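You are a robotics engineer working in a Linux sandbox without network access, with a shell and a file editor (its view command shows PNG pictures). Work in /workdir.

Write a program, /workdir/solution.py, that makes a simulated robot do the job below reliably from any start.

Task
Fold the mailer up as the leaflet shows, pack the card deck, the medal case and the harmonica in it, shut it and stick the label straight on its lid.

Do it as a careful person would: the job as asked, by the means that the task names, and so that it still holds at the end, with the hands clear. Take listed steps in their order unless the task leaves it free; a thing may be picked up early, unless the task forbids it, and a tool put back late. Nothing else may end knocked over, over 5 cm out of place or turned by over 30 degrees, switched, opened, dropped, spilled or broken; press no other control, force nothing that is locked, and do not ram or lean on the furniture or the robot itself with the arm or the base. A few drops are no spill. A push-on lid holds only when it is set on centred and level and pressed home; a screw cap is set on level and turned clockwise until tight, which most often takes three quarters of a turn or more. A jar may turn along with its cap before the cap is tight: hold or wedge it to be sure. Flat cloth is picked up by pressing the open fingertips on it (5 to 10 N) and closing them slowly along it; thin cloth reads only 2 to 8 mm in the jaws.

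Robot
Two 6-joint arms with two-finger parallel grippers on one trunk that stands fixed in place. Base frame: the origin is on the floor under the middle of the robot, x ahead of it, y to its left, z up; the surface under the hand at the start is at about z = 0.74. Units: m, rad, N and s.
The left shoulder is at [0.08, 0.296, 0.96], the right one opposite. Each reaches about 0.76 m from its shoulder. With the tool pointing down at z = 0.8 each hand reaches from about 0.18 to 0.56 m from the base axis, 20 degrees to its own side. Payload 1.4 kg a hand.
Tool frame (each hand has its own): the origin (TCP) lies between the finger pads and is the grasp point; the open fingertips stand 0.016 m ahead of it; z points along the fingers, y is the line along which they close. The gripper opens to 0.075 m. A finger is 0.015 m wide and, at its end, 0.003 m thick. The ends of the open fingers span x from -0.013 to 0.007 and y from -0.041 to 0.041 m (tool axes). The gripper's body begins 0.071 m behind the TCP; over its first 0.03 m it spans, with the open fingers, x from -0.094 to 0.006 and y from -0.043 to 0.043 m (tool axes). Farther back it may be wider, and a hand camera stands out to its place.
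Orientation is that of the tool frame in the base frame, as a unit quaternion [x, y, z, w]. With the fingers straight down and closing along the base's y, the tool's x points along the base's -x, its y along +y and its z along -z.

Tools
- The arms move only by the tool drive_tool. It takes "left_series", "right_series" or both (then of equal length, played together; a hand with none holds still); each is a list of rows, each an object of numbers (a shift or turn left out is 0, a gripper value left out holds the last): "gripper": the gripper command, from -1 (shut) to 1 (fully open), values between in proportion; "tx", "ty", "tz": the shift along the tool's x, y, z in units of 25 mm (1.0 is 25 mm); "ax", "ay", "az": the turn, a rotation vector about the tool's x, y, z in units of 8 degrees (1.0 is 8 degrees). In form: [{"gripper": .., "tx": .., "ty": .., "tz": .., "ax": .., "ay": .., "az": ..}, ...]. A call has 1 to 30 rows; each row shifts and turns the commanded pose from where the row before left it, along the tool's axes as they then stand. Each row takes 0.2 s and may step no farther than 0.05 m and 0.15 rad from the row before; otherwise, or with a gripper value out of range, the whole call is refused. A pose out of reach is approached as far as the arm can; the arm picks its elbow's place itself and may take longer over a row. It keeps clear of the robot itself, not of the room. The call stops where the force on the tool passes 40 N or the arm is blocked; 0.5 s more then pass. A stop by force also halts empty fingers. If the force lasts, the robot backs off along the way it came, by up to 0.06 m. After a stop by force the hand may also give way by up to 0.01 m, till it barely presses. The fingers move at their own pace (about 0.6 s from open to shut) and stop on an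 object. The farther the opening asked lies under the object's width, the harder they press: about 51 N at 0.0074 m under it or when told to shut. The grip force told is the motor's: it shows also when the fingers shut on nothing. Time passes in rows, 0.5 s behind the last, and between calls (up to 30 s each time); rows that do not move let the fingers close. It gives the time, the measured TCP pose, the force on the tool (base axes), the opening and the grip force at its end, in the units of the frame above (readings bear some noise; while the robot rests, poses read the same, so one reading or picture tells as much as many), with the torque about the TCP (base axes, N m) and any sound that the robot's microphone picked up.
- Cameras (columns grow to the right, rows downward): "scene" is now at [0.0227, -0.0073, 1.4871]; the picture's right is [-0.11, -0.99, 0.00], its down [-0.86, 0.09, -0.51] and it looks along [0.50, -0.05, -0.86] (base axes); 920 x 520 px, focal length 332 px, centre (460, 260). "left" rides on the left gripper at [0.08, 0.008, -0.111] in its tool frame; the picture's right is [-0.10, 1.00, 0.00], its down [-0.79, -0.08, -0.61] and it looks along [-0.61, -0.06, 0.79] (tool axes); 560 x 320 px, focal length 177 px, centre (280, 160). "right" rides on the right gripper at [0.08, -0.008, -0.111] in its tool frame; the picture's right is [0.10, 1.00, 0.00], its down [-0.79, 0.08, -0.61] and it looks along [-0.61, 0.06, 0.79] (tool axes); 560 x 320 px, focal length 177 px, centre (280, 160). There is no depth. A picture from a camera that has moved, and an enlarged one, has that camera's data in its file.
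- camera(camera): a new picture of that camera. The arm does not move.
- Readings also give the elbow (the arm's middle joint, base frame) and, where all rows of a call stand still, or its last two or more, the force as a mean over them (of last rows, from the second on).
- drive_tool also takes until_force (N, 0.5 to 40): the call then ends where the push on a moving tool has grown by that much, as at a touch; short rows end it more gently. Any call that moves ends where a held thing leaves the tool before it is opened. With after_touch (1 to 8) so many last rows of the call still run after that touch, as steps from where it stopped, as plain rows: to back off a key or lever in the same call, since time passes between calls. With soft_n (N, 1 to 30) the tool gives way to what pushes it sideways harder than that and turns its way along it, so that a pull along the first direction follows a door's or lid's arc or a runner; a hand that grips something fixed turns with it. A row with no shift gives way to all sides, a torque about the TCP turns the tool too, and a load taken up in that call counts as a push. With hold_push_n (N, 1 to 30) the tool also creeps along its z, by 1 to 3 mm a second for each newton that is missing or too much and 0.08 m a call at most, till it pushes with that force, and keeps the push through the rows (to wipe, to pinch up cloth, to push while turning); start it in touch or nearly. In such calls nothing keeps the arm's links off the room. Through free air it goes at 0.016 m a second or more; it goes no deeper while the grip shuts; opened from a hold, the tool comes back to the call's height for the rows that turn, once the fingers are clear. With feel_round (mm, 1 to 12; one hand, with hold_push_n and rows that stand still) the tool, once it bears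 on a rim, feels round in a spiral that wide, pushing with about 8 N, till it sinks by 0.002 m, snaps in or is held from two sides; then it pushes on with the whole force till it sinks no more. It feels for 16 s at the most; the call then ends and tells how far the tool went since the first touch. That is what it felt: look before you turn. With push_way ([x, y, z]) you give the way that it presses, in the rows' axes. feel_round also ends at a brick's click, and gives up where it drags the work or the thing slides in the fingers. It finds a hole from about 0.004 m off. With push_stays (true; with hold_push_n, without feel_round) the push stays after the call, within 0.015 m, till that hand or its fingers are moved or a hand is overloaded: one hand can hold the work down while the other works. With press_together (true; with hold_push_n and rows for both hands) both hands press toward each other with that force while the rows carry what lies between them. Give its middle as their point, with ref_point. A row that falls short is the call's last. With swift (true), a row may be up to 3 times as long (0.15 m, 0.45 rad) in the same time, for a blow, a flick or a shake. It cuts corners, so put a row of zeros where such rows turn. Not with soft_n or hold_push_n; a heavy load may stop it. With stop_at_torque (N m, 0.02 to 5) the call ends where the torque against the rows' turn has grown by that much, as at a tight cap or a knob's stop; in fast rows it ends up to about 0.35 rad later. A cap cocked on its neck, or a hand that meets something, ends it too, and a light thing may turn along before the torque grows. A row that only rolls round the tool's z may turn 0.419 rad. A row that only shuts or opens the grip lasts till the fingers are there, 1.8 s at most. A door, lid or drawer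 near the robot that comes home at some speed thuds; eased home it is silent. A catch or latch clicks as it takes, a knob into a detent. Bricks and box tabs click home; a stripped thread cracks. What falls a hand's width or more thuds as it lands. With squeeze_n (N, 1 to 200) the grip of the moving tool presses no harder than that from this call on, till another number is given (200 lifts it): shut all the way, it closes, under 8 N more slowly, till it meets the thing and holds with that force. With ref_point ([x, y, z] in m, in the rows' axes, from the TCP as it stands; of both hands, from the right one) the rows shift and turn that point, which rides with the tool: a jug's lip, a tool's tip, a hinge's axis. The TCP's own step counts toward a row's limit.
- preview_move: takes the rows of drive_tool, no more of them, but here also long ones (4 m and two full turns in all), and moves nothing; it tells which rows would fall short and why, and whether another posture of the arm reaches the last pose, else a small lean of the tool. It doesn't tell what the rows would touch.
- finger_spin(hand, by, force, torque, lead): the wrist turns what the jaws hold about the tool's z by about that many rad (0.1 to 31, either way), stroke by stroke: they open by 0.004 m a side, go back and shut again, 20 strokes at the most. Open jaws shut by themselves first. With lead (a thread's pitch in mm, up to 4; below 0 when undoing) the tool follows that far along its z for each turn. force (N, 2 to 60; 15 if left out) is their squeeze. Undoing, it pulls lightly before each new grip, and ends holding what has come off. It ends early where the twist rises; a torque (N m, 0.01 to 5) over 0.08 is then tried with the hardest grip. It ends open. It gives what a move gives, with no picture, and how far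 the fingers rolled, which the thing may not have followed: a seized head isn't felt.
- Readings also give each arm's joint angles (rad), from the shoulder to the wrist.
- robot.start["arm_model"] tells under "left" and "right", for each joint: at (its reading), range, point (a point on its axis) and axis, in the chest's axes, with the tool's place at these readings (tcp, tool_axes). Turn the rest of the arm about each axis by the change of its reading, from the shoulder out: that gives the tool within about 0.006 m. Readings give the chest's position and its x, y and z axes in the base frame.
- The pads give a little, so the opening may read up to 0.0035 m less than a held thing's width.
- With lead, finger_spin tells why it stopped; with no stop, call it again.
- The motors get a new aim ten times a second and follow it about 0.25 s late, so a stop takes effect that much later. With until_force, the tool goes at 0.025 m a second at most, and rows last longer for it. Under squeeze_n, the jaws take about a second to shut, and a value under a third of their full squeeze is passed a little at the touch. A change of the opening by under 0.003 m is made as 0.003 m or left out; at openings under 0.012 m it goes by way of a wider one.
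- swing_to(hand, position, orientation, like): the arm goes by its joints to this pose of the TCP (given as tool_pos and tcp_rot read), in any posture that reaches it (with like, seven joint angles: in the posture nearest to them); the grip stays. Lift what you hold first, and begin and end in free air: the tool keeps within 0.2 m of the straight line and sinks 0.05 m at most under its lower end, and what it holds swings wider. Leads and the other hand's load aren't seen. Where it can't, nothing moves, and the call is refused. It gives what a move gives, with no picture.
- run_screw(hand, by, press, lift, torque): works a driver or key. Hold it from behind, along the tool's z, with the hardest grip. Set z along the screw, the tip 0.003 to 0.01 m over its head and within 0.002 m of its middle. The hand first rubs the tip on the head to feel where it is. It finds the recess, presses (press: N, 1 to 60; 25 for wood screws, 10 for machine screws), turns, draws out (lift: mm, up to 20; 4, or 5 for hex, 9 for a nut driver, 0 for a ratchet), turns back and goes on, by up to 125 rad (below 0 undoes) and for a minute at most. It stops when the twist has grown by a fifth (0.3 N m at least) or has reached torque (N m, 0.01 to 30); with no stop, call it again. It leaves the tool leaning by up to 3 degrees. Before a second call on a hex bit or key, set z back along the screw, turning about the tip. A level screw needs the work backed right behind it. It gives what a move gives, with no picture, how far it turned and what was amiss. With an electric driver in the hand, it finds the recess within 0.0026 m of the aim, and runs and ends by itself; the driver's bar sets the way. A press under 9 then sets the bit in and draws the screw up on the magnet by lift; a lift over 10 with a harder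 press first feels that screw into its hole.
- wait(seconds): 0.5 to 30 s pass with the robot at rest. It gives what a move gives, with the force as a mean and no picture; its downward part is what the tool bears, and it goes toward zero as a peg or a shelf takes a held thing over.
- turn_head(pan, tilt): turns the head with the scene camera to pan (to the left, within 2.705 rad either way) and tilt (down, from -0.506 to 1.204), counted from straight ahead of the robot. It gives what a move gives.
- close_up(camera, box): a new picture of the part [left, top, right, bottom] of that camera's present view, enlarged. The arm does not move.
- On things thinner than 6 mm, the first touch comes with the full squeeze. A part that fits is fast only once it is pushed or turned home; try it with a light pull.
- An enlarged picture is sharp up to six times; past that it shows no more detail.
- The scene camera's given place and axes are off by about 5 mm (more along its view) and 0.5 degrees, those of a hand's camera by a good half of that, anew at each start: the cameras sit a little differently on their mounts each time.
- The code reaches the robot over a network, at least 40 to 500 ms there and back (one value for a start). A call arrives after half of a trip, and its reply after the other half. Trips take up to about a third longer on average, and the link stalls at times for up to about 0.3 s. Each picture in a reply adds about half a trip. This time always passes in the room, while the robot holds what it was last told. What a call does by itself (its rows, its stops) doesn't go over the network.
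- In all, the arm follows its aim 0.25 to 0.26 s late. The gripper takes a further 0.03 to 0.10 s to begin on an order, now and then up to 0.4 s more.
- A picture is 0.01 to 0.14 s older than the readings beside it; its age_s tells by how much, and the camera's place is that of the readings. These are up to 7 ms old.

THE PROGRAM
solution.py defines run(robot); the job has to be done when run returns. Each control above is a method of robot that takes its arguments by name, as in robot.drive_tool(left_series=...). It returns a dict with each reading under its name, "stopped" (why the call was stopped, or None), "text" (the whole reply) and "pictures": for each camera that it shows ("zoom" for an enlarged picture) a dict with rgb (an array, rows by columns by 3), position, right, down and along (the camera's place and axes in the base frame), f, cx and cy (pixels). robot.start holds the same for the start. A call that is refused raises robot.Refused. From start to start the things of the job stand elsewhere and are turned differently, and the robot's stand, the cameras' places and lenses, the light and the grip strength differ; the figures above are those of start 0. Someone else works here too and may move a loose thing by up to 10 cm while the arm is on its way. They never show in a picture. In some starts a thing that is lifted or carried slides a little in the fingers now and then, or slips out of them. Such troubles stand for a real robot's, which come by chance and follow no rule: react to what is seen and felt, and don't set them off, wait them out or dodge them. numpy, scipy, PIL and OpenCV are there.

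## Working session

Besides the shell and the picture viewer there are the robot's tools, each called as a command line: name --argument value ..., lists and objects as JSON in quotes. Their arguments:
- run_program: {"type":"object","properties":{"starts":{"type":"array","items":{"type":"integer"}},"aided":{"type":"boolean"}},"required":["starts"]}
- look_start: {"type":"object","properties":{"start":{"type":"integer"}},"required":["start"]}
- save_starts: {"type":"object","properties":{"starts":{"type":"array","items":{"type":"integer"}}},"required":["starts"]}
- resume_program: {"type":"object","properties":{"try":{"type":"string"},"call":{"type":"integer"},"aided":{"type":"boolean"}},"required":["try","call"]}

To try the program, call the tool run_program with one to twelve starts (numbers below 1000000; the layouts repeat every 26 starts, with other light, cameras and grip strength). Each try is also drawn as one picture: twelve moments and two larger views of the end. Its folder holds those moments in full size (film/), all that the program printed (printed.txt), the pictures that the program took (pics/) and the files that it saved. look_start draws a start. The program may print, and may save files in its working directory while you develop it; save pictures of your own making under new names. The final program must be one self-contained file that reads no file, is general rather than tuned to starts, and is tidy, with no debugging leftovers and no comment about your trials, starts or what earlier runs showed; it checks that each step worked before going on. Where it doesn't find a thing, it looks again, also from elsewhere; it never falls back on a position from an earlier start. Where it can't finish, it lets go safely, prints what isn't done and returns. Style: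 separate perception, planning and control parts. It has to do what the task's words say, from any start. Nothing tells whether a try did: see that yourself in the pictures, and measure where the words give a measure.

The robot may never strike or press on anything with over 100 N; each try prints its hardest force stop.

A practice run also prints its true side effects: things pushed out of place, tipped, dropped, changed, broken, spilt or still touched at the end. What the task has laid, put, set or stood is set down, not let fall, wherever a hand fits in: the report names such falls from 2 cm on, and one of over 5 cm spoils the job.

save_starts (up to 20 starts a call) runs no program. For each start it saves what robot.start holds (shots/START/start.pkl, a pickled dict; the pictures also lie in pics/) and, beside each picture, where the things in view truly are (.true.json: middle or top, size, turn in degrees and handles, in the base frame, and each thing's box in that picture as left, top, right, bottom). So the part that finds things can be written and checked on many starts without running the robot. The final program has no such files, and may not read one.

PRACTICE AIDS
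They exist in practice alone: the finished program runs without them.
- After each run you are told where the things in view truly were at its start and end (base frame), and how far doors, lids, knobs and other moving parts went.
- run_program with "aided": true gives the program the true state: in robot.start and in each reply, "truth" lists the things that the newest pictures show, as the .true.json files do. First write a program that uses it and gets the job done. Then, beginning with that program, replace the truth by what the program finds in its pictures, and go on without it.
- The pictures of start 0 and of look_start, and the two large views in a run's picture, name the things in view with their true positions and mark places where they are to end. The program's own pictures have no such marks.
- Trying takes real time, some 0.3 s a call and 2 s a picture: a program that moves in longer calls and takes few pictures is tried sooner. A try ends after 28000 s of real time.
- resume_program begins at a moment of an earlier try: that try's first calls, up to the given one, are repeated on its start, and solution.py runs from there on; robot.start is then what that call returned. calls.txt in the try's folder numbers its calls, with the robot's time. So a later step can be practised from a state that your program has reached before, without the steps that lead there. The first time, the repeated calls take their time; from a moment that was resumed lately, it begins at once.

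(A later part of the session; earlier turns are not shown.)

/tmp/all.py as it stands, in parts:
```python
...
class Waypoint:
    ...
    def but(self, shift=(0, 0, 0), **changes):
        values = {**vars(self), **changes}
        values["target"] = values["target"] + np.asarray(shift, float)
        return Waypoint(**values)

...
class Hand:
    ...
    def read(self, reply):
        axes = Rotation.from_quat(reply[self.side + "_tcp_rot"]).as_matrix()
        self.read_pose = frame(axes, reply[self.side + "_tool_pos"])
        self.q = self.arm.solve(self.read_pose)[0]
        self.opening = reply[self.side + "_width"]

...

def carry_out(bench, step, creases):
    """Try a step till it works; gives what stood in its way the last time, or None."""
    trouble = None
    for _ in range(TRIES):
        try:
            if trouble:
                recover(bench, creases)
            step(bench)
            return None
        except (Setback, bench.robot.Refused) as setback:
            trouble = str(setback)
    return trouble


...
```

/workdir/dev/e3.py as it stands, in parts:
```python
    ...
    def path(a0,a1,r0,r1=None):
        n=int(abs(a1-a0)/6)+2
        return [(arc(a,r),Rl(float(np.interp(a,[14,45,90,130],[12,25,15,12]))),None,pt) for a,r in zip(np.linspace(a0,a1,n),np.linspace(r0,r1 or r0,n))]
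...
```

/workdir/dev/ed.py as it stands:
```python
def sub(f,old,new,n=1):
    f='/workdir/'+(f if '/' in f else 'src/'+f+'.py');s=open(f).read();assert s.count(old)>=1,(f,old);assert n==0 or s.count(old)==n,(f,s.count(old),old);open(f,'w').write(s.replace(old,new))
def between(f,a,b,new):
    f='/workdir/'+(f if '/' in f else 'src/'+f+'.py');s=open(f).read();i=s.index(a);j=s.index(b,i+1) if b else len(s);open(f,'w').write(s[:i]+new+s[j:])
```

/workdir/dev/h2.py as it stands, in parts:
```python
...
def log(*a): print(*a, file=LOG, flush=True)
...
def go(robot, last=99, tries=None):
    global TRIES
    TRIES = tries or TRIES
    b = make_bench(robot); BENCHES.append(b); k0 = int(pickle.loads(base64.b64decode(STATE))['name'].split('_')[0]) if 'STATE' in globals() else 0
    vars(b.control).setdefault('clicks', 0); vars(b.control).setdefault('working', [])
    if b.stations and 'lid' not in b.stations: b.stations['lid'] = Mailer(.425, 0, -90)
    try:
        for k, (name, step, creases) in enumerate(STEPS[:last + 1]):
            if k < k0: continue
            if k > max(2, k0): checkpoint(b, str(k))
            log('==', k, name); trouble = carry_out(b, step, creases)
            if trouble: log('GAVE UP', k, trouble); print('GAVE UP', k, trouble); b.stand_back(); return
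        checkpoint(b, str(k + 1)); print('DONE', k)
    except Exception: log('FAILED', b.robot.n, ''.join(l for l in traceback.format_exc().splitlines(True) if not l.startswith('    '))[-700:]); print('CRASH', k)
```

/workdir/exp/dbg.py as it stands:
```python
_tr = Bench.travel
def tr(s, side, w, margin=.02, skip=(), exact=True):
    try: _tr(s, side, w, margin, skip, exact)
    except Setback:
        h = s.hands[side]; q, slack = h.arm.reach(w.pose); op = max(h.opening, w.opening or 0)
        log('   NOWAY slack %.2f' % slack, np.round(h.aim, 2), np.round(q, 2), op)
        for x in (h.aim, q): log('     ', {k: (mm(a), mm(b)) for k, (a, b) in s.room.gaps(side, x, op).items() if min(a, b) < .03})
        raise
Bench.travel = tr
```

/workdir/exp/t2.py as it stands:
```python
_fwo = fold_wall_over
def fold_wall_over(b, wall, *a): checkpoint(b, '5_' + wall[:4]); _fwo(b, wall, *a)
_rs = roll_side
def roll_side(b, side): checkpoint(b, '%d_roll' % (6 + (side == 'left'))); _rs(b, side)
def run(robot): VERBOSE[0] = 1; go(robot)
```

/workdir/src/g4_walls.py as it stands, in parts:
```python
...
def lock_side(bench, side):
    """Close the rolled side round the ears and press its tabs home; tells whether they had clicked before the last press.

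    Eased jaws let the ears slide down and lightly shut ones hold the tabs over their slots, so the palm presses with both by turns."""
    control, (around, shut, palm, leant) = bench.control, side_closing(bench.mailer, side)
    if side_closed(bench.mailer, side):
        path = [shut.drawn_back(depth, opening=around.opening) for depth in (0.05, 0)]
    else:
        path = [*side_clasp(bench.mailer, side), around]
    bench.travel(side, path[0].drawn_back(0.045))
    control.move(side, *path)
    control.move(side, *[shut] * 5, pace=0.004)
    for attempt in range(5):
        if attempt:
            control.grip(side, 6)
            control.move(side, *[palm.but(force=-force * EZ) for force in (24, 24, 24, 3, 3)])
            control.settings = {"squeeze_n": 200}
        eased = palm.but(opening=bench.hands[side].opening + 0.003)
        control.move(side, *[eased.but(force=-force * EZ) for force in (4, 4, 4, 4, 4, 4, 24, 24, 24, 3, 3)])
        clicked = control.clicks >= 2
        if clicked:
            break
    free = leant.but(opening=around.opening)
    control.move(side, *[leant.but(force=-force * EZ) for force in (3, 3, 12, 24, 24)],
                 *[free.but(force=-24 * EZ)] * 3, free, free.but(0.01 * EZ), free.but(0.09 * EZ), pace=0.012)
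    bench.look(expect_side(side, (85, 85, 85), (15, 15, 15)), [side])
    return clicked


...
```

```bash
cd /workdir; python3 - <<'EOF'
import sys; sys.path.insert(0,'dev')
from ed import *
sub('g4_walls','''            control.settings = {"squeeze_n": 200}
        eased''','''        eased''')
sub('g4_walls','''    free = leant.but(opening=around.opening)
''','''    control.settings, free = {"squeeze_n": 200}, leant.but(opening=around.opening)
''')
EOF
for s in 96 100 92; do sed -n '/== 10/,$p' runs/094_start$s/log.txt | cut -c1-190; done; ls runs/094_start96 | grep -v "^ov_"; grep -n "LABEL_ON_LID" src/*.py | head; cat src/e4_label.py
```

```text
== 10 stick the label on
  label_on_lid 450 (False, {'centre': [0.43, -0.462, 0.815], 'yaw': -50.0, 'tilt': 0, 'foot_top_z': [0.814, 0.816]})
  plan_label  (0, 1) 36 28 (0.44 0.04 -65.00)
  plan_pokes  left m21
  plan_pokes  right m23
   456 shift_shut_box l at(-147 -52 60) miss(1 1 0) F(0 -0 -0) w0
   456 shift_shut_box r at(64 67 60) miss(0 -0 -0) F(1 -0 0) w0
   457 let_go l at(-122 -1 60) miss(1 1 0) F(-1 0 0) w15
   458 let_go l at(-168 -5 78) miss(0 1 1) F(-2 -0 1) w15
   459 let_go r at(119 -0 60) miss(1 1 1) F(1 -0 0) w15
   460 let_go r at(158 -27 78) miss(0 1 1) F(1 -2 0) w15
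  LOOK 463 0.457 0.042 -70.7 e-1,-10,+0.3 w0.03 LFE=84(90) LBE=82(90) LWT=89(94) LIW=90(86)
  plan_label  (0, 1) 36 28 (0.46 0.04 -70.69)
  plan_pokes  left m33
   467 take_label r at(484 -221 85) miss(-1 1 -4) F(0 1 -1) w0
   468 take_label r at(490 -235 161) miss(-0 -1 -0) F(0 -0 0) w0
  LOOK 469 0.457 0.042 -70.7 e-1,-10,+0.3 w0.02 LFE=84(90) LBE=82(90) LWT=89(94) LIW=90(86)
  plan_pokes  left m33
   472 stick_label r at(21 -31 86) miss(-1 -0 -0) F(0 -1 1) w0
   475 press l at(7 29 71) miss(3 -1 2) F(1 -0 -6) w0
   476 stick_label r at(21 -67 123) miss(-1 0 1) F(1 -2 1) w12
   477 release l at(-14 32 103) miss(0 1 3) F(-0 0 0) w0
  LOOK 480 0.456 0.043 -70.9 e-0,-10,+0.1 w0.02 TF=85(88) LFE=83(90) LBE=81(90) LWT=89(94) LIW=90(86)
  label_on_lid 480 ('[7. 0.] -0.0', {'centre': [0.465, 0.025, 0.814], 'yaw': -71.0, 'tilt': 2, 'foot_top_z': [0.812, 0.816]})
CHECKPOINT 11 481 pics 104 t 1212 cpu 84
== 11 press the label down
  label_on_lid 481 ('[7. 0.] -0.0', {'centre': [0.465, 0.025, 0.814], 'yaw': -71.0, 'tilt': 2, 'foot_top_z': [0.812, 0.816]})
  plan_pokes  right m40
   490 press_label r at(52 -36 85) miss(-1 0 1) F(-0 -0 1) w0
   491 release r at(59 -50 122) miss(-1 1 0) F(0 -1 2) w0
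CHECKPOINT 12 492 pics 105 t 1258 cpu 85
== 12 have the label straight
  LOOK 493 0.456 0.043 -70.7 e-0,-10,+0.3 w0.03 TF=85(88) LFE=83(90) LBE=82(90) LWT=89(94) LIW=90(86)
  label_on_lid 493 ('[7.  0.5] 0.0', {'centre': [0.466, 0.025, 0.814], 'yaw': -71.0, 'tilt': 2, 'foot_top_z': [0.812, 0.816]})
CHECKPOINT 13 494 pics 107 t 1258 cpu 86
== 10 stick the label on
  label_on_lid 418 (False, {'centre': [0.383, -0.391, 0.815], 'yaw': -79.0, 'tilt': 0, 'foot_top_z': [0.814, 0.816]})
  plan_label  (30, 1) 44 28 (0.44 0.00 -68.00)
  plan_pokes  left m23
  plan_pokes  right m22
   424 shift_shut_box l at(-113 -37 59) miss(0 0 1) F(-1 -1 0) w0
   424 shift_shut_box r at(107 63 60) miss(-1 0 -0) F(-0 1 0) w0
   425 let_go l at(-121 -1 60) miss(0 1 -1) F(-1 0 1) w15
   426 let_go l at(-167 -7 79) miss(1 -0 -1) F(1 1 1) w15
   427 let_go r at(121 -1 60) miss(-0 0 -0) F(0 0 0) w15
   428 let_go r at(161 -25 78) miss(-1 0 1) F(-0 2 0) w15
  LOOK 431 0.420 -0.003 -77.2 e+12,-0,-0.2 w0.01 LFE=86(90) LBE=83(90) LOW=93(90) LWT=90(94) LIW=90(85) RFE=85(90) RWT=90(94)
  plan_label  (30, 1) 44 36 (0.42 -0.00 -77.20)
  plan_pokes  left m32
   435 take_label r at(367 -142 88) miss(1 -1 -6) F(-0 1 -2) w0
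   436 take_label r at(367 -159 162) miss(1 -0 0) F(1 -2 1) w0
  LOOK 437 0.419 -0.003 -77.3 e+11,-0,-0.3 w0.01 LFE=86(90) LBE=84(90) LOW=93(90) LWT=90(94) LIW=90(85) RFE=85(90) RWT=90(94)
  plan_pokes  left m32
   440 stick_label r at(21 -29 87) miss(-1 -2 -2) F(-0 0 -0) w0
   443 press l at(8 28 71) miss(2 0 3) F(0 -0 -7) w0
   444 stick_label r at(20 -67 124) miss(-0 0 0) F(-0 1 -0) w12
   445 release l at(-5 32 106) miss(1 0 2) F(-0 0 2) w0
  LOOK 448 0.418 -0.002 -77.2 e+11,-0,-0.2 w0.02 LFE=86(90) LBE=84(90) LOW=94(90) LWT=90(94) LIW=90(85) RFE=85(90) RWT=90(94)
  label_on_lid 448 ('[8.6 5. ] -1.5', {'centre': [0.417, -0.029, 0.814], 'yaw': -78.0, 'tilt': 2, 'foot_top_z': [0.812, 0.816]})
CHECKPOINT 11 449 pics 99 t 1162 cpu 82
== 11 press the label down
  label_on_lid 449 ('[8.6 5. ] -1.5', {'centre': [0.417, -0.029, 0.814], 'yaw': -78.0, 'tilt': 2, 'foot_top_z': [0.812, 0.816]})
  plan_pokes  right m40
   457 press_label r at(53 -31 85) miss(-1 -0 0) F(-0 0 0) w0
   458 release r at(59 -33 123) miss(-1 1 1) F(-0 0 2) w0
CHECKPOINT 12 459 pics 100 t 1204 cpu 82
== 12 have the label straight
  LOOK 460 0.418 -0.002 -77.2 e+10,-0,-0.2 w0.02 LFE=86(90) LBE=84(90) LOW=94(90) LWT=90(94) LIW=90(85) RFE=85(90) RWT=90(94)
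  label_on_lid 460 ('[9.1 5. ] -1.5', {'centre': [0.417, -0.029, 0.814], 'yaw': -78.0, 'tilt': 2, 'foot_top_z': [0.812, 0.816]})
CHECKPOINT 13 461 pics 102 t 1204 cpu 83
== 10 stick the label on
  label_on_lid 478 (False, {'centre': [0.619, -0.43, 0.815], 'yaw': -86.0, 'tilt': 0, 'foot_top_z': [0.814, 0.816]})
  plan_label  (-30, -1) 36 36 (0.43 -0.00 -93.48)
  plan_pokes  left m21
   483 take_label r at(416 191 84) miss(-1 -2 -3) F(1 1 -1) w0
   484 take_label r at(418 174 159) miss(-0 -1 2) F(-0 -0 0) w0
  LOOK 485 0.428 -0.001 -93.4 e-0,+3,-0.4 w0.01 LBE=83(90) LWT=89(95) LIW=89(85) RBE=81(90) ROW=94(90) RWT=86(94)
  plan_pokes  left m21
   488 stick_label r at(20 -31 86) miss(-0 -1 -1) F(-0 -1 -0) w0
   492 press l at(8 24 70) miss(2 4 4) F(-0 -0 -5) w0
   493 stick_label r at(21 -66 123) miss(-1 -1 2) F(-0 -1 1) w12
   494 release l at(8 9 105) miss(1 1 2) F(-1 -0 2) w0
  LOOK 498 0.429 0.000 -93.4 e+1,+4,+0.6 w0.02 LWT=89(95) LIW=89(85) RFE=84(90) ROW=94(90) RWT=86(94)
  label_on_lid 498 ('[ 4. -5.] 0.5', {'centre': [0.422, -0.026, 0.814], 'yaw': -93.0, 'tilt': 2, 'foot_top_z': [0.812, 0.816]})
CHECKPOINT 11 499 pics 106 t 1333 cpu 85
== 11 press the label down
  label_on_lid 499 ('[ 4. -5.] 0.5', {'centre': [0.422, -0.026, 0.814], 'yaw': -93.0, 'tilt': 2, 'foot_top_z': [0.812, 0.816]})
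  plan_pokes  right m42
   507 press_label r at(49 -41 83) miss(-1 1 2) F(-0 -0 2) w0
   508 release r at(53 -46 122) miss(0 1 1) F(0 0 1) w0
CHECKPOINT 12 509 pics 107 t 1377 cpu 86
== 12 have the label straight
  LOOK 510 0.427 -0.001 -93.4 e-0,+3,+0.6 w0.07 LWT=89(95) LIW=89(85) RFE=84(90) ROW=94(90) RWT=86(94)
  label_on_lid 510 ('[ 2.5 -3.5] 0.5', {'centre': [0.422, -0.026, 0.814], 'yaw': -93.0, 'tilt': 2, 'foot_top_z': [0.812, 0.816]})
CHECKPOINT 13 511 pics 109 t 1377 cpu 87
calls.txt
cp_10.pkl
cp_11.pkl
cp_12.pkl
cp_13.pkl
cp_3.pkl
cp_4.pkl
cp_5.pkl
cp_5_back.pkl
cp_5_fron.pkl
cp_6.pkl
cp_6_roll.pkl
cp_7.pkl
cp_7_roll.pkl
cp_8.pkl
cp_9.pkl
film
film.png
log.txt
pics
printed.txt
solution.py
src/e4_label.py:9:LABEL_ON_LID = frame(origin=(0.02, 0, 0.0735))
src/e4_label.py:32:    goal, free = mailer.pose @ LABEL_ON_LID, LABEL[1] - LABEL_BITE
src/e4_label.py:43:    tops = place(mailer.pose @ LABEL_ON_LID, [(x, y, 0) for x, y in spots])
src/g6_label.py:26:    goal = bench.mailer.pose @ LABEL_ON_LID


# ======================================================================
# Planning: strokes that take and lay the label
# ======================================================================
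# The right hand bites the label's overhanging end. A grip is the fingers' skew and the side that the camera is on.

LABEL_BITE, LABEL_OVERHANG, LABEL_DROOP = 0.012, 0.024, 8
LABEL_ON_LID = frame(origin=(0.02, 0, 0.0735))


def label_axes(label, grip, bend):
    """Tool axes on the end of a label, when that end is bent up by an angle; and the way to the upper finger."""
    (skew, flip), bent = grip, label[:3, :3] @ turned(EX, -bend)
    along = bent @ turned(EZ, skew) @ EY
    return aimed(along, flip * np.cross(bent[:, 2], along)), bent[:, 2]


def label_taking(label, grip, bend):
    """The lower finger gets under the label's end and lifts it to the upper one; then the label is peeled off."""
    (axes, up), slope = label_axes(label, grip, bend), label[:3, :3] @ turned(EX, -bend) @ EY
    under = place(label, [0, -LABEL[1] / 2 - 0.003, 0]) + LABEL_BITE * slope
    lifted = place(label, [0, LABEL_OVERHANG - LABEL[1] / 2, 0]) - (LABEL_OVERHANG - LABEL_BITE) * slope
    closing = [Waypoint(axes, tip, fingertip(axes, -up, opening), opening) for tip, opening in (
        (under - 0.007 * up - 0.025 * axes[:, 2], 0.04), (under - 0.007 * up, 0.04), (under, 0.036), (lifted, 0.016))]
    shut = Waypoint(axes, lifted, opening=0)
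    return closing + [shut] * 3, [shut.but(rise * EZ - 0.2 * rise * label[:3, 1]) for rise in (0.02, 0.05, 0.08)]


def label_laying(mailer, grip, bend):
    """The label's far end meets the lid first, and the rest is let down from there; then the fingers leave."""
    goal, free = mailer.pose @ LABEL_ON_LID, LABEL[1] - LABEL_BITE
    axes, touch = label_axes(goal, grip, bend)[0], free * np.sin(np.radians(bend + LABEL_DROOP))
    laying = [Waypoint(axes, place(goal, [0, LABEL[1] / 2 - np.sqrt((chord * free) ** 2 - z ** 2), z]), opening=0)
              for z, chord in zip(np.linspace(touch, 0.012, 4), (1, 0.975, 0.975, 0.99))]
    loose = laying[-1].but(0.004 * EZ, opening=0.012)
    leaving = [loose] * 3 + [loose.but(-0.028 * goal[:3, 1]), loose.but(0.035 * EZ - 0.035 * goal[:3, 1])]
    return [laying[0].but(0.025 * EZ)] + laying, leaving


def label_dabs(mailer, spots, force=5):
    """Touches that press on spots of the label, with a hop before each and after the last."""
    tops = place(mailer.pose @ LABEL_ON_LID, [(x, y, 0) for x, y in spots])
    return [Touch(top + rise * EZ, -EZ, -push * EZ, mailer) for top in tops for rise, push in ((0.012, 0), (0, force), (0.012, 0))]
```

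```bash
cd /workdir; for r in runs/08[5-9]_* runs/09[0-4]_*; do l=$(sed -n '/== 12/,$p' $r/log.txt 2>/dev/null| grep label_on_lid | tail -1 | grep -oE "'\[.*\] -?[0-9.]+'"); p=$(grep "plan_label" $r/log.txt | tail -1 | cut -c14-32); [ -n "$l" ] && echo "$r $l $p"; done | sort -k5 | awk '{print}' | sed 's/runs\///' | column -c 200
```

```text
bash: column: command not found
```

```bash
cd /workdir; python3 - <<'EOF'
import glob,re,numpy as np
rows=[]
for r in sorted(glob.glob('runs/08[5-9]_*')+glob.glob('runs/09[0-4]_*')):
    try: s=open(r+'/log.txt').read()
    except: continue
    if '== 12' not in s: continue
    m=re.findall(r"label_on_lid \d+ \('\[\s*(\S+)\s+(\S+?)\s*\] (\S+)'",s[s.index('== 12'):]); p=re.findall(r"plan_label  \((-?\d+), (-?\d+)\) (\d+) (\d+)",s)
    if m: rows.append((tuple(map(int,p[-1])),tuple(map(float,m[-1])),r[5:]))
for x in sorted(rows): print(*x,end=' | ')
a=np.array([x[1] for x in rows]);print('\n',len(a),a.mean(0),a.std(0))
EOF
```

```text
(-30, -1, 36, 36) (1.9, 0.9, 1.5) 086_start57 | (-30, -1, 36, 36) (2.5, -3.5, 0.5) 094_start92 | (-30, -1, 36, 36) (3.0, -2.5, 0.0) 092_start59 | (-30, -1, 36, 36) (3.5, -2.0, -0.0) 092_start53 | (-30, -1, 36, 44) (4.0, -2.5, 0.0) 094_start83 | (-30, -1, 52, 36) (2.5, -4.0, -0.0) 086_start74 | (-30, -1, 52, 36) (3.0, -8.0, -0.5) 086_start77 | (-15, -1, 28, 44) (-1.0, 3.0, 0.5) 092_start54 | (-15, -1, 36, 28) (2.6, 1.5, 1.0) 094_start87 | (-15, -1, 36, 36) (1.0, -2.5, -0.0) 092_start76 | (-15, -1, 36, 36) (1.5, -4.0, -0.5) 092_start58 | (-15, -1, 36, 36) (1.5, -4.0, -0.0) 086_start75 | (-15, -1, 36, 36) (3.5, -4.0, -0.0) 094_start101 | (-15, -1, 36, 36) (3.5, 0.0, -0.0) 086_start64 | (-15, -1, 44, 36) (3.0, -4.0, -0.5) 094_start93 | (-15, -1, 52, 44) (1.0, -6.0, 0.0) 094_start81 | (0, 1, 36, 28) (7.0,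 0.5, 0.0) 094_start96 | (0, 1, 36, 44) (-2.5, -8.0, 0.0) 094_start89 | (0, 1, 36, 44) (-0.7, -6.3, -0.5) 086_start70 | (15, 1, 36, 36) (1.0, -4.0, -0.0) 092_start72 | (30, 1, 36, 28) (0.0, 0.0, -0.5) 094_start91 | (30, 1, 36, 28) (1.0, -5.0, -0.5) 092_start52 | (30, 1, 36, 44) (2.0, -1.0, -0.5) 094_start90 | (30, 1, 44, 28) (1.5, -4.0, -0.5) 086_start62 | (30, 1, 44, 36) (9.1, 5.0, -1.5) 094_start100 | 
 25 [ 2.216 -2.576 -0.08 ] [2.3164939  3.15027364 0.56      ]
```

```bash
cd /workdir; python3 - <<'EOF'
import sys; sys.path.insert(0,'dev')
from ed import *
sub('h_run','''def carry_out(bench, step, creases):''','''def carry_out(bench, name, step, creases):''')
sub('h_run','''            trouble = str(setback)
''','''            trouble = str(setback)
            print(f"Setback in the step '{name}': {trouble}.")
''')
sub('h_run','''carry_out(bench, step, creases)''','''carry_out(bench, name, step, creases)''')
EOF
grep -n "carry_out" dev/*.py exp/dbg.py exp/t2.py exp/all.py; sed -i 's/carry_out(b, step, creases)/carry_out(b, name, step, creases)/' dev/h2.py; dev/mk dbg+all; timeout 200 python3 dev/dry.py "[0]" "GAVE|FAILED|File|Error|DONE" | tail -5; cat src/*.py > solution.py; wc solution.py; python3 -m pyflakes solution.py 2>/dev/null | head; head -30 solution.py
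```

```text
dev/h2.py:130:    Exception.__init__(s, *a); log('  SETBACK', BENCHES[-1].robot.n if BENCHES else '', *a, '<', ' '.join(f.name for f in traceback.extract_stack()[-7:-1] if f.name not in ('g', '<lambda>', 'follow', 'move', 'play', 'go', 'run', 'carry_out')))
dev/h2.py:142:            log('==', k, name); trouble = carry_out(b, step, creases)
DONE 12
0 rows 4850 t27 
  3018  18300 151352 solution.py
from contextlib import suppress

import numpy as np
import cv2
from scipy.ndimage import map_coordinates
from scipy.optimize import least_squares
from scipy.spatial.transform import Rotation

# ======================================================================
# Geometry
# ======================================================================

EX, EY, EZ = np.eye(3)
SIDES = ("left", "right")
TABLE_Z = 0.74


def unit(v):
    v = np.asarray(v, float)
    return v / np.maximum(np.linalg.norm(v, axis=-1, keepdims=True), 1e-12)


def dot(a, b):
    return np.sum(a * b, axis=-1)


def rotation(vector):
    """Rotation matrix of a rotation vector (rad); also for a stack of them."""
    return Rotation.from_rotvec(vector).as_matrix()
```

run_program --starts '[125,104,105,106,108,111,112,114,120,121,123,129]' --aided false

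```text
start 125: the program ran to its end; ended at 1234 s after 485 calls; force stops 0; side effects: none; picture: runs/098_start125/film.png
truly, at the start (base frame, m): mailer middle [0.46, 0.095, 0.741], turned -49.0 degrees; card deck middle [0.373, 0.538, 0.748], turned -80.0 degrees; mailer inside top [0.463, 0.098, 0.743], turned -49.0 degrees; medal case middle [0.519, 0.434, 0.748], turned 175.0 degrees; harmonica middle [0.351, -0.31, 0.748], turned -46.0 degrees; label middle [0.622, -0.178, 0.815], turned -99.0 degrees; mailer left front ear middle [0.31, 0.125, 0.741], turned to -0.0 degrees (shut 90.0, open 0.0); mailer left wall top middle [0.345, 0.227, 0.741], turned to 0.0 degrees (shut 90.0, open 0.0); mailer left inner wall middle [0.32, 0.257, 0.741], turned to 0.0 degrees (shut 90.0, open 0.0); mailer left outer wall middle [0.372, 0.197, 0.741], turned to -0.0 degrees (shut 90.0, open 0.0); mailer front wall middle [0.389, 0.033, 0.741], turned to 0.0 degrees (shut 90.0, open 0.0); mailer left back ear middle [0.451, 0.249, 0.741], turned to 0.0 degrees (shut 90.0, open 0.0); mailer right front ear middle [0.469, -0.058, 0.741], turned to -0.0 degrees (shut 90.0, open 0.0); mailer back wall middle [0.533, 0.158, 0.741], turned to -0.0 degrees (shut 90.0, open 0.0); mailer right outer wall middle [0.549, -0.006, 0.741], turned to -0.0 degrees (shut 90.0, open 0.0); mailer left lid wing middle [0.528, 0.306, 0.741], turned to 0.0 degrees (shut 90.0, open 0.0)
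truly, at the end (base frame, m): mailer middle [0.423, -0.007, 0.741], turned -77.0 degrees; medal case middle [0.426, -0.007, 0.768], turned -168.0 degrees; harmonica middle [0.43, -0.01, 0.785], turned 87.0 degrees; label middle [0.429, -0.03, 0.814], turned -77.0 degrees; mailer left wall top middle [0.401, 0.085, 0.814], turned to 94.3 degrees (shut 90.0, open 0.0); mailer left front ear middle [0.369, 0.078, 0.777], turned to 89.5 degrees (shut 90.0, open 0.0); mailer right front ear middle [0.413, -0.107, 0.777], turned to 89.5 degrees (shut 90.0, open 0.0); mailer left outer wall middle [0.401, 0.089, 0.778], turned to 89.7 degrees (shut 90.0, open 0.0); mailer right wall top middle [0.445, -0.1, 0.814], turned to 94.2 degrees (shut 90.0, open 0.0); mailer left inner wall middle [0.402, 0.082, 0.778], turned to 85.2 degrees (shut 90.0, open 0.0); mailer left lid wing middle [0.405, 0.078, 0.785], turned to 89.2 degrees (shut 90.0, open 0.0); mailer right outer wall middle [0.446, -0.103, 0.778], turned to 89.7 degrees (shut 90.0, open 0.0); mailer right inner wall middle [0.444, -0.096, 0.778], turned to 85.2 degrees (shut 90.0, open 0.0); mailer right lid wing middle [0.445, -0.092, 0.785], turned to 89.2 degrees (shut 90.0, open 0.0); mailer front wall middle [0.365, -0.021, 0.778], turned to 89.3 degrees (shut 90.0, open 0.0); mailer tuck flap middle [0.368, -0.02, 0.777], turned to 88.4 degrees (shut 90.0, open 0.0)
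truly, parts that move: mailer left front ear turns from 90 (shut) to 0 (open) degrees: -0 at the start, -10.1 to 146.8 on the way, 89.5 at the end; mailer left wall top turns from 90 (shut) to 0 (open) degrees: 0 at the start, 0 to 99.4 on the way, 94.3 at the end; mailer left inner wall turns from 90 (shut) to 0 (open) degrees: 0 at the start, -1.6 to 103.6 on the way, 85.2 at the end; mailer left outer wall turns from 90 (shut) to 0 (open) degrees: -0 at the start, -0 to 90.3 on the way, 89.7 at the end; mailer front wall turns from 90 (shut) to 0 (open) degrees: 0 at the start, 0 to 139.9 on the way, 89.3 at the end; mailer left back ear turns from 90 (shut) to 0 (open) degrees: 0 at the start, -14.8 to 138.1 on the way, 89.5 at the end; mailer right front ear turns from 90 (shut) to 0 (open) degrees: -0 at the start, -10.1 to 144.5 on the way, 89.5 at the end; mailer back wall turns from 90 (shut) to 0 (open) degrees: -0 at the start, -0 to 143.2 on the way, 91 at the end
The mailer is folded, packed, shut and labelled.

start 104: the program ran to its end; ended at 1387 s after 549 calls; force stops 0; side effects: none; picture: runs/098_start104/film.png
truly, at the start (base frame, m): mailer middle [0.507, 0.155, 0.741], turned -164.0 degrees; card deck middle [0.408, 0.357, 0.748], turned -161.0 degrees; mailer inside top [0.508, 0.151, 0.743], turned -164.0 degrees; medal case middle [0.61, 0.401, 0.748], turned -10.0 degrees; harmonica middle [0.438, -0.406, 0.748], turned -82.0 degrees; label middle [0.487, -0.242, 0.815], turned -114.0 degrees; mailer right inner wall middle [0.301, 0.096, 0.741], turned to -0.0 degrees (shut 90.0, open 0.0); mailer right wall top middle [0.339, 0.107, 0.741], turned to 0.0 degrees (shut 90.0, open 0.0); mailer right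 outer wall middle [0.377, 0.118, 0.741], turned to -0.0 degrees (shut 90.0, open 0.0); mailer right front ear middle [0.364, 0.212, 0.741], turned to -0.0 degrees (shut 90.0, open 0.0); mailer right back ear middle [0.416, 0.031, 0.741], turned to 0.0 degrees (shut 90.0, open 0.0); label feeder middle [0.521, -0.258, 0.777], turned -114.0 degrees; mailer front wall middle [0.481, 0.246, 0.741], turned to 0.0 degrees (shut 90.0, open 0.0); mailer back wall middle [0.533, 0.063, 0.741], turned to -0.0 degrees (shut 90.0, open 0.0); mailer right lid wing middle [0.449, -0.058, 0.741], turned to 0.0 degrees (shut 90.0, open 0.0); mailer lid middle [0.559, -0.027, 0.741], turned to -0.0 degrees (shut 90.0, open 0.0)
truly, at the end (base frame, m): mailer middle [0.438, 0.009, 0.741], turned -78.0 degrees; medal case middle [0.438, 0.011, 0.768], turned 11.0 degrees; harmonica middle [0.444, 0.007, 0.785], turned 102.0 degrees; label middle [0.438, -0.016, 0.814], turned -78.0 degrees; mailer left wall top middle [0.418, 0.102, 0.814], turned to 93.9 degrees (shut 90.0, open 0.0); mailer left front ear middle [0.386, 0.096, 0.777], turned to 89.5 degrees (shut 90.0, open 0.0); label feeder middle [0.521, -0.258, 0.777], turned -114.0 degrees; mailer left outer wall middle [0.418, 0.106, 0.778], turned to 89.6 degrees (shut 90.0, open 0.0); mailer right front ear middle [0.425, -0.091, 0.777], turned to 89.5 degrees (shut 90.0, open 0.0); mailer left inner wall middle [0.419, 0.099, 0.778], turned to 85.5 degrees (shut 90.0, open 0.0); mailer left lid wing middle [0.422, 0.095, 0.785], turned to 89.2 degrees (shut 90.0, open 0.0); mailer right wall top middle [0.457, -0.084, 0.814], turned to 94.0 degrees (shut 90.0, open 0.0); mailer right outer wall middle [0.457, -0.087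, 0.778], turned to 89.6 degrees (shut 90.0, open 0.0); mailer right inner wall middle [0.456, -0.08, 0.778], turned to 85.4 degrees (shut 90.0, open 0.0); mailer right lid wing middle [0.457, -0.076, 0.785], turned to 89.2 degrees (shut 90.0, open 0.0); mailer front wall middle [0.379, -0.003, 0.778], turned to 89.4 degrees (shut 90.0, open 0.0)
truly, parts that move: mailer right inner wall turns from 90 (shut) to 0 (open) degrees: -0 at the start, -0 to 111.4 on the way, 85.4 at the end; mailer right wall top turns from 90 (shut) to 0 (open) degrees: 0 at the start, -0.1 to 94.8 on the way, 94 at the end; mailer right outer wall turns from 90 (shut) to 0 (open) degrees: -0 at the start, -0.1 to 90.3 on the way, 89.6 at the end; mailer right front ear turns from 90 (shut) to 0 (open) degrees: -0 at the start, -10 to 145 on the way, 89.5 at the end; mailer right back ear turns from 90 (shut) to 0 (open) degrees: 0 at the start, -14.4 to 139.9 on the way, 89.5 at the end; mailer front wall turns from 90 (shut) to 0 (open) degrees: 0 at the start, 0 to 139.9 on the way, 89.4 at the end; mailer back wall turns from 90 (shut) to 0 (open) degrees: -0 at the start, -0 to 143 on the way, 90.8 at the end; mailer right lid wing turns from 90 (shut) to 0 (open) degrees: 0 at the start, -0.2 to 98.7 on the way, 89.2 at the end
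The mailer is folded, packed, shut and labelled.

start 105: the program ran to its end; ended at 1290 s after 495 calls; force stops 1, the hardest at 40 N; side effects: none; picture: runs/098_start105/film.png
truly, at the start (base frame, m): mailer middle [0.406, -0.023, 0.741], turned -50.0 degrees; card deck middle [0.523, 0.402, 0.748], turned -108.0 degrees; mailer inside top [0.409, -0.02, 0.743], turned -50.0 degrees; medal case middle [0.637, 0.278, 0.748], turned 101.0 degrees; harmonica middle [0.353, -0.29, 0.748], turned -45.0 degrees; label middle [0.459, -0.364, 0.815], turned -73.0 degrees; mailer front wall middle [0.333, -0.084, 0.741], turned to 0.0 degrees (shut 90.0, open 0.0); mailer right front ear middle [0.412, -0.176, 0.741], turned to -0.0 degrees (shut 90.0, open 0.0); mailer left wall top middle [0.294, 0.111, 0.741], turned to 0.0 degrees (shut 90.0, open 0.0); mailer left front ear middle [0.256, 0.01, 0.741], turned to -0.0 degrees (shut 90.0, open 0.0); mailer left inner wall middle [0.269, 0.142, 0.741], turned to 0.0 degrees (shut 90.0, open 0.0); mailer left outer wall middle [0.32, 0.081, 0.741], turned to -0.0 degrees (shut 90.0, open 0.0); mailer left back ear middle [0.401, 0.131, 0.741], turned to 0.0 degrees (shut 90.0, open 0.0); mailer right outer wall middle [0.493, -0.127, 0.741], turned to -0.0 degrees (shut 90.0, open 0.0); mailer right wall top middle [0.518, -0.157, 0.741], turned to 0.0 degrees (shut 90.0, open 0.0); mailer left lid wing middle [0.478, 0.186, 0.741], turned to 0.0 degrees (shut 90.0, open 0.0)
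truly, at the end (base frame, m): mailer middle [0.428, -0.004, 0.741], turned -93.0 degrees; medal case middle [0.431, -0.001, 0.768], turned -4.0 degrees; harmonica middle [0.433, -0.008, 0.785], turned 72.0 degrees; label middle [0.428, -0.026, 0.814], turned -92.0 degrees; label feeder middle [0.495, -0.353, 0.777], turned -73.0 degrees; mailer right wall top middle [0.424, -0.099, 0.814], turned to 94.5 degrees (shut 90.0, open 0.0); mailer right front ear middle [0.391, -0.097, 0.777], turned to 89.5 degrees (shut 90.0, open 0.0); mailer left front ear middle [0.4, 0.093, 0.777], turned to 89.5 degrees (shut 90.0, open 0.0); mailer left wall top middle [0.433, 0.092, 0.814], turned to 94.2 degrees (shut 90.0, open 0.0); mailer right outer wall middle [0.424, -0.102, 0.778], turned to 89.7 degrees (shut 90.0, open 0.0); mailer left outer wall middle [0.433, 0.095, 0.778], turned to 89.7 degrees (shut 90.0, open 0.0); mailer right inner wall middle [0.424, -0.095, 0.778], turned to 85.0 degrees (shut 90.0, open 0.0); mailer right lid wing middle [0.426, -0.091, 0.785], turned to 89.2 degrees (shut 90.0, open 0.0); mailer left inner wall middle [0.433, 0.088, 0.778], turned to 85.2 degrees (shut 90.0, open 0.0); mailer left lid wing middle [0.434, 0.084, 0.785], turned to 89.2 degrees (shut 90.0, open 0.0); mailer front wall middle [0.369, -0.001, 0.778], turned to 89.3 degrees (shut 90.0, open 0.0)
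truly, parts that move: mailer front wall turns from 90 (shut) to 0 (open) degrees: 0 at the start, 0 to 139.5 on the way, 89.3 at the end; mailer right front ear turns from 90 (shut) to 0 (open) degrees: -0 at the start, -9.1 to 144.4 on the way, 89.5 at the end; mailer left wall top turns from 90 (shut) to 0 (open) degrees: 0 at the start, 0 to 99.1 on the way, 94.2 at the end; mailer left front ear turns from 90 (shut) to 0 (open) degrees: -0 at the start, -9.1 to 146.1 on the way, 89.5 at the end; mailer left inner wall turns from 90 (shut) to 0 (open) degrees: 0 at the start, -0.1 to 108.3 on the way, 85.2 at the end; mailer left outer wall turns from 90 (shut) to 0 (open) degrees: -0 at the start, -0 to 90.3 on the way, 89.7 at the end; mailer left back ear turns from 90 (shut) to 0 (open) degrees: 0 at the start, -14.9 to 139.4 on the way, 89.5 at the end; mailer right outer wall turns from 90 (shut) to 0 (open) degrees: -0 at the start, -0.2 to 90.3 on the way, 89.7 at the end
Setback in the step 'fold the left side': a move was stopped: stopped in row 4 (right hand): the force on the tool passed its limit at 40 N (the readings are from after the stop); the commanded pose is now the measured one.
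The mailer is folded, packed, shut and labelled.

start 106: the program ran to its end; ended at 1226 s after 481 calls; force stops 0; side effects: none; picture: runs/098_start106/film.png
truly, at the start (base frame, m): mailer middle [0.372, -0.077, 0.741], turned -68.0 degrees; card deck middle [0.372, 0.319, 0.748], turned 80.0 degrees; mailer inside top [0.376, -0.075, 0.743], turned -68.0 degrees; medal case middle [0.555, 0.195, 0.748], turned -4.0 degrees; harmonica middle [0.336, -0.371, 0.748], turned -158.0 degrees; label middle [0.564, -0.47, 0.815], turned -71.0 degrees; mailer left wall top middle [0.306, 0.085, 0.741], turned to 0.0 degrees (shut 90.0, open 0.0); mailer left inner wall middle [0.291, 0.121, 0.741], turned to 0.0 degrees (shut 90.0, open 0.0); mailer left outer wall middle [0.321, 0.048, 0.741], turned to -0.0 degrees (shut 90.0, open 0.0); mailer left front ear middle [0.239, 0.0, 0.741], turned to -0.0 degrees (shut 90.0, open 0.0); mailer front wall middle [0.284, -0.113, 0.741], turned to -0.0 degrees (shut 90.0, open 0.0); mailer right front ear middle [0.331, -0.225, 0.741], turned to -0.0 degrees (shut 90.0, open 0.0); mailer left back ear middle [0.413, 0.071, 0.741], turned to 0.0 degrees (shut 90.0, open 0.0); mailer right outer wall middle [0.424, -0.202, 0.741], turned to -0.0 degrees (shut 90.0, open 0.0); mailer right wall top middle [0.439, -0.238, 0.741], turned to 0.0 degrees (shut 90.0, open 0.0); mailer right inner wall middle [0.454, -0.275, 0.741], turned to 0.0 degrees (shut 90.0, open 0.0)
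truly, at the end (base frame, m): mailer middle [0.453, 0.001, 0.741], turned -80.0 degrees; medal case middle [0.459, 0.002, 0.768], turned 9.0 degrees; harmonica middle [0.46, 0.0, 0.785], turned -81.0 degrees; label middle [0.453, -0.02, 0.814], turned -79.0 degrees; mailer left wall top middle [0.436, 0.095, 0.814], turned to 94.3 degrees (shut 90.0, open 0.0); mailer left front ear middle [0.404, 0.089, 0.777], turned to 89.5 degrees (shut 90.0, open 0.0); mailer left outer wall middle [0.436, 0.098, 0.778], turned to 89.7 degrees (shut 90.0, open 0.0); mailer right front ear middle [0.437, -0.098, 0.777], turned to 89.5 degrees (shut 90.0, open 0.0); mailer left inner wall middle [0.437, 0.091, 0.778], turned to 85.2 degrees (shut 90.0, open 0.0); mailer left lid wing middle [0.439, 0.088, 0.785], turned to 89.2 degrees (shut 90.0, open 0.0); mailer right wall top middle [0.47, -0.092, 0.814], turned to 94.2 degrees (shut 90.0, open 0.0); mailer right outer wall middle [0.47, -0.096, 0.778], turned to 89.6 degrees (shut 90.0, open 0.0); mailer right inner wall middle [0.469, -0.089, 0.778], turned to 85.3 degrees (shut 90.0, open 0.0); mailer right lid wing middle [0.47, -0.084, 0.785], turned to 89.2 degrees (shut 90.0, open 0.0); mailer front wall middle [0.395, -0.009, 0.778], turned to 89.4 degrees (shut 90.0, open 0.0); mailer tuck flap middle [0.398, -0.009, 0.777], turned to 88.2 degrees (shut 90.0, open 0.0)
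truly, parts that move: mailer left wall top turns from 90 (shut) to 0 (open) degrees: 0 at the start, -0.1 to 99.3 on the way, 94.3 at the end; mailer left inner wall turns from 90 (shut) to 0 (open) degrees: 0 at the start, -1.6 to 104.3 on the way, 85.2 at the end; mailer left outer wall turns from 90 (shut) to 0 (open) degrees: -0 at the start, -0 to 90.3 on the way, 89.7 at the end; mailer left front ear turns from 90 (shut) to 0 (open) degrees: -0 at the start, -4.7 to 148 on the way, 89.5 at the end; mailer front wall turns from 90 (shut) to 0 (open) degrees: -0 at the start, -0 to 137.1 on the way, 89.4 at the end; mailer right front ear turns from 90 (shut) to 0 (open) degrees: -0 at the start, -4.7 to 145.6 on the way, 89.5 at the end; mailer left back ear turns from 90 (shut) to 0 (open) degrees: 0 at the start, -14.2 to 137.3 on the way, 89.5 at the end; mailer right outer wall turns from 90 (shut) to 0 (open) degrees: -0 at the start, -2.8 to 90.4 on the way, 89.6 at the end
The mailer is folded, packed, shut and labelled.

start 108: the program ran to its end; ended at 1252 s after 490 calls; force stops 0; side effects: none; picture: runs/098_start108/film.png
truly, at the start (base frame, m): mailer middle [0.27, -0.22, 0.741], turned -108.0 degrees; card deck middle [0.49, 0.131, 0.748], turned -155.0 degrees; mailer inside top [0.274, -0.221, 0.743], turned -108.0 degrees; medal case middle [0.257, 0.167, 0.748], turned 31.0 degrees; harmonica middle [0.351, -0.524, 0.748], turned -121.0 degrees; label middle [0.482, -0.506, 0.815], turned -87.0 degrees; mailer right back ear middle [0.323, -0.364, 0.741], turned to 0.0 degrees (shut 90.0, open 0.0); mailer right inner wall middle [0.204, -0.424, 0.741], turned to 0.0 degrees (shut 90.0, open 0.0);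 mailer right wall top middle [0.216, -0.386, 0.741], turned to 0.0 degrees (shut 90.0, open 0.0); mailer right outer wall middle [0.229, -0.348, 0.741], turned to -0.0 degrees (shut 90.0, open 0.0); mailer right lid wing middle [0.415, -0.387, 0.741], turned to 0.0 degrees (shut 90.0, open 0.0); mailer right front ear middle [0.143, -0.306, 0.741], turned to -0.0 degrees (shut 90.0, open 0.0); mailer back wall middle [0.361, -0.249, 0.741], turned to -0.0 degrees (shut 90.0, open 0.0); label feeder middle [0.52, -0.504, 0.777], turned -87.0 degrees; mailer lid middle [0.451, -0.278, 0.741], turned to -0.0 degrees (shut 90.0, open 0.0); mailer front wall middle [0.18, -0.191, 0.741], turned to -0.0 degrees (shut 90.0, open 0.0)
truly, at the end (base frame, m): mailer middle [0.433, -0.007, 0.741], turned -95.0 degrees; medal case middle [0.433, -0.004, 0.768], turned -6.0 degrees; harmonica middle [0.436, -0.012, 0.785], turned -110.0 degrees; label middle [0.426, -0.026, 0.814], turned -95.0 degrees; mailer right wall top middle [0.425, -0.102, 0.814], turned to 94.1 degrees (shut 90.0, open 0.0); mailer right front ear middle [0.392, -0.099, 0.777], turned to 89.5 degrees (shut 90.0, open 0.0); mailer left front ear middle [0.408, 0.091, 0.777], turned to 89.5 degrees (shut 90.0, open 0.0); mailer left wall top middle [0.441, 0.088, 0.814], turned to 93.8 degrees (shut 90.0, open 0.0); mailer right outer wall middle [0.425, -0.105, 0.778], turned to 89.6 degrees (shut 90.0, open 0.0); mailer right inner wall middle [0.426, -0.098, 0.778], turned to 85.3 degrees (shut 90.0, open 0.0); mailer right lid wing middle [0.427, -0.094, 0.785], turned to 89.2 degrees (shut 90.0, open 0.0); mailer left outer wall middle [0.441, 0.091, 0.778], turned to 89.6 degrees (shut 90.0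, open 0.0); mailer left inner wall middle [0.44, 0.084, 0.778], turned to 85.6 degrees (shut 90.0, open 0.0); mailer left lid wing middle [0.442, 0.08, 0.785], turned to 89.2 degrees (shut 90.0, open 0.0); label feeder middle [0.52, -0.504, 0.777], turned -87.0 degrees; mailer front wall middle [0.374, -0.002, 0.778], turned to 89.3 degrees (shut 90.0, open 0.0)
truly, parts that move: mailer right back ear turns from 90 (shut) to 0 (open) degrees: 0 at the start, -3.9 to 140.3 on the way, 89.5 at the end; mailer right inner wall turns from 90 (shut) to 0 (open) degrees: 0 at the start, -0.8 to 110.9 on the way, 85.3 at the end; mailer right wall top turns from 90 (shut) to 0 (open) degrees: 0 at the start, -0.2 to 94.8 on the way, 94.1 at the end; mailer right outer wall turns from 90 (shut) to 0 (open) degrees: -0 at the start, -0.3 to 90.4 on the way, 89.6 at the end; mailer right lid wing turns from 90 (shut) to 0 (open) degrees: 0 at the start, 0 to 98.7 on the way, 89.2 at the end; mailer right front ear turns from 90 (shut) to 0 (open) degrees: -0 at the start, -6.2 to 145.4 on the way, 89.5 at the end; mailer back wall turns from 90 (shut) to 0 (open) degrees: -0 at the start, -0 to 143.5 on the way, 91 at the end; mailer lid turns from 90 (shut) to 0 (open) degrees: -0 at the start, -25.8 to 91.3 on the way, 91.3 at the end
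The mailer is folded, packed, shut and labelled.

start 111: the program ran to its end; ended at 1496 s after 527 calls; force stops 0; side effects: none; picture: runs/098_start111/film.png
truly, at the start (base frame, m): mailer middle [0.374, -0.013, 0.741], turned 56.0 degrees; card deck middle [0.389, 0.436, 0.748], turned 118.0 degrees; mailer inside top [0.371, -0.011, 0.743], turned 56.0 degrees; medal case middle [0.513, 0.29, 0.748], turned -82.0 degrees; harmonica middle [0.362, -0.405, 0.748], turned -129.0 degrees; label middle [0.452, -0.471, 0.815], turned -80.0 degrees; mailer right back ear middle [0.365, 0.141, 0.741], turned to -0.0 degrees (shut 90.0, open 0.0); mailer left front ear middle [0.383, -0.166, 0.741], turned to -0.0 degrees (shut 90.0, open 0.0); mailer right lid wing middle [0.283, 0.189, 0.741], turned to 0.0 degrees (shut 90.0, open 0.0); mailer back wall middle [0.295, 0.041, 0.741], turned to -0.0 degrees (shut 90.0, open 0.0); mailer lid middle [0.218, 0.094, 0.741], turned to -0.0 degrees (shut 90.0, open 0.0); mailer left wall top middle [0.275, -0.157, 0.741], turned to 0.0 degrees (shut 90.0, open 0.0); mailer left inner wall middle [0.253, -0.189, 0.741], turned to 0.0 degrees (shut 90.0, open 0.0); mailer left outer wall middle [0.298, -0.124, 0.741], turned to -0.0 degrees (shut 90.0, open 0.0); mailer right outer wall middle [0.45, 0.099, 0.741], turned to -0.0 degrees (shut 90.0, open 0.0); mailer tuck flap middle [0.143, 0.145, 0.741], turned to -0.0 degrees (shut 90.0, open 0.0)
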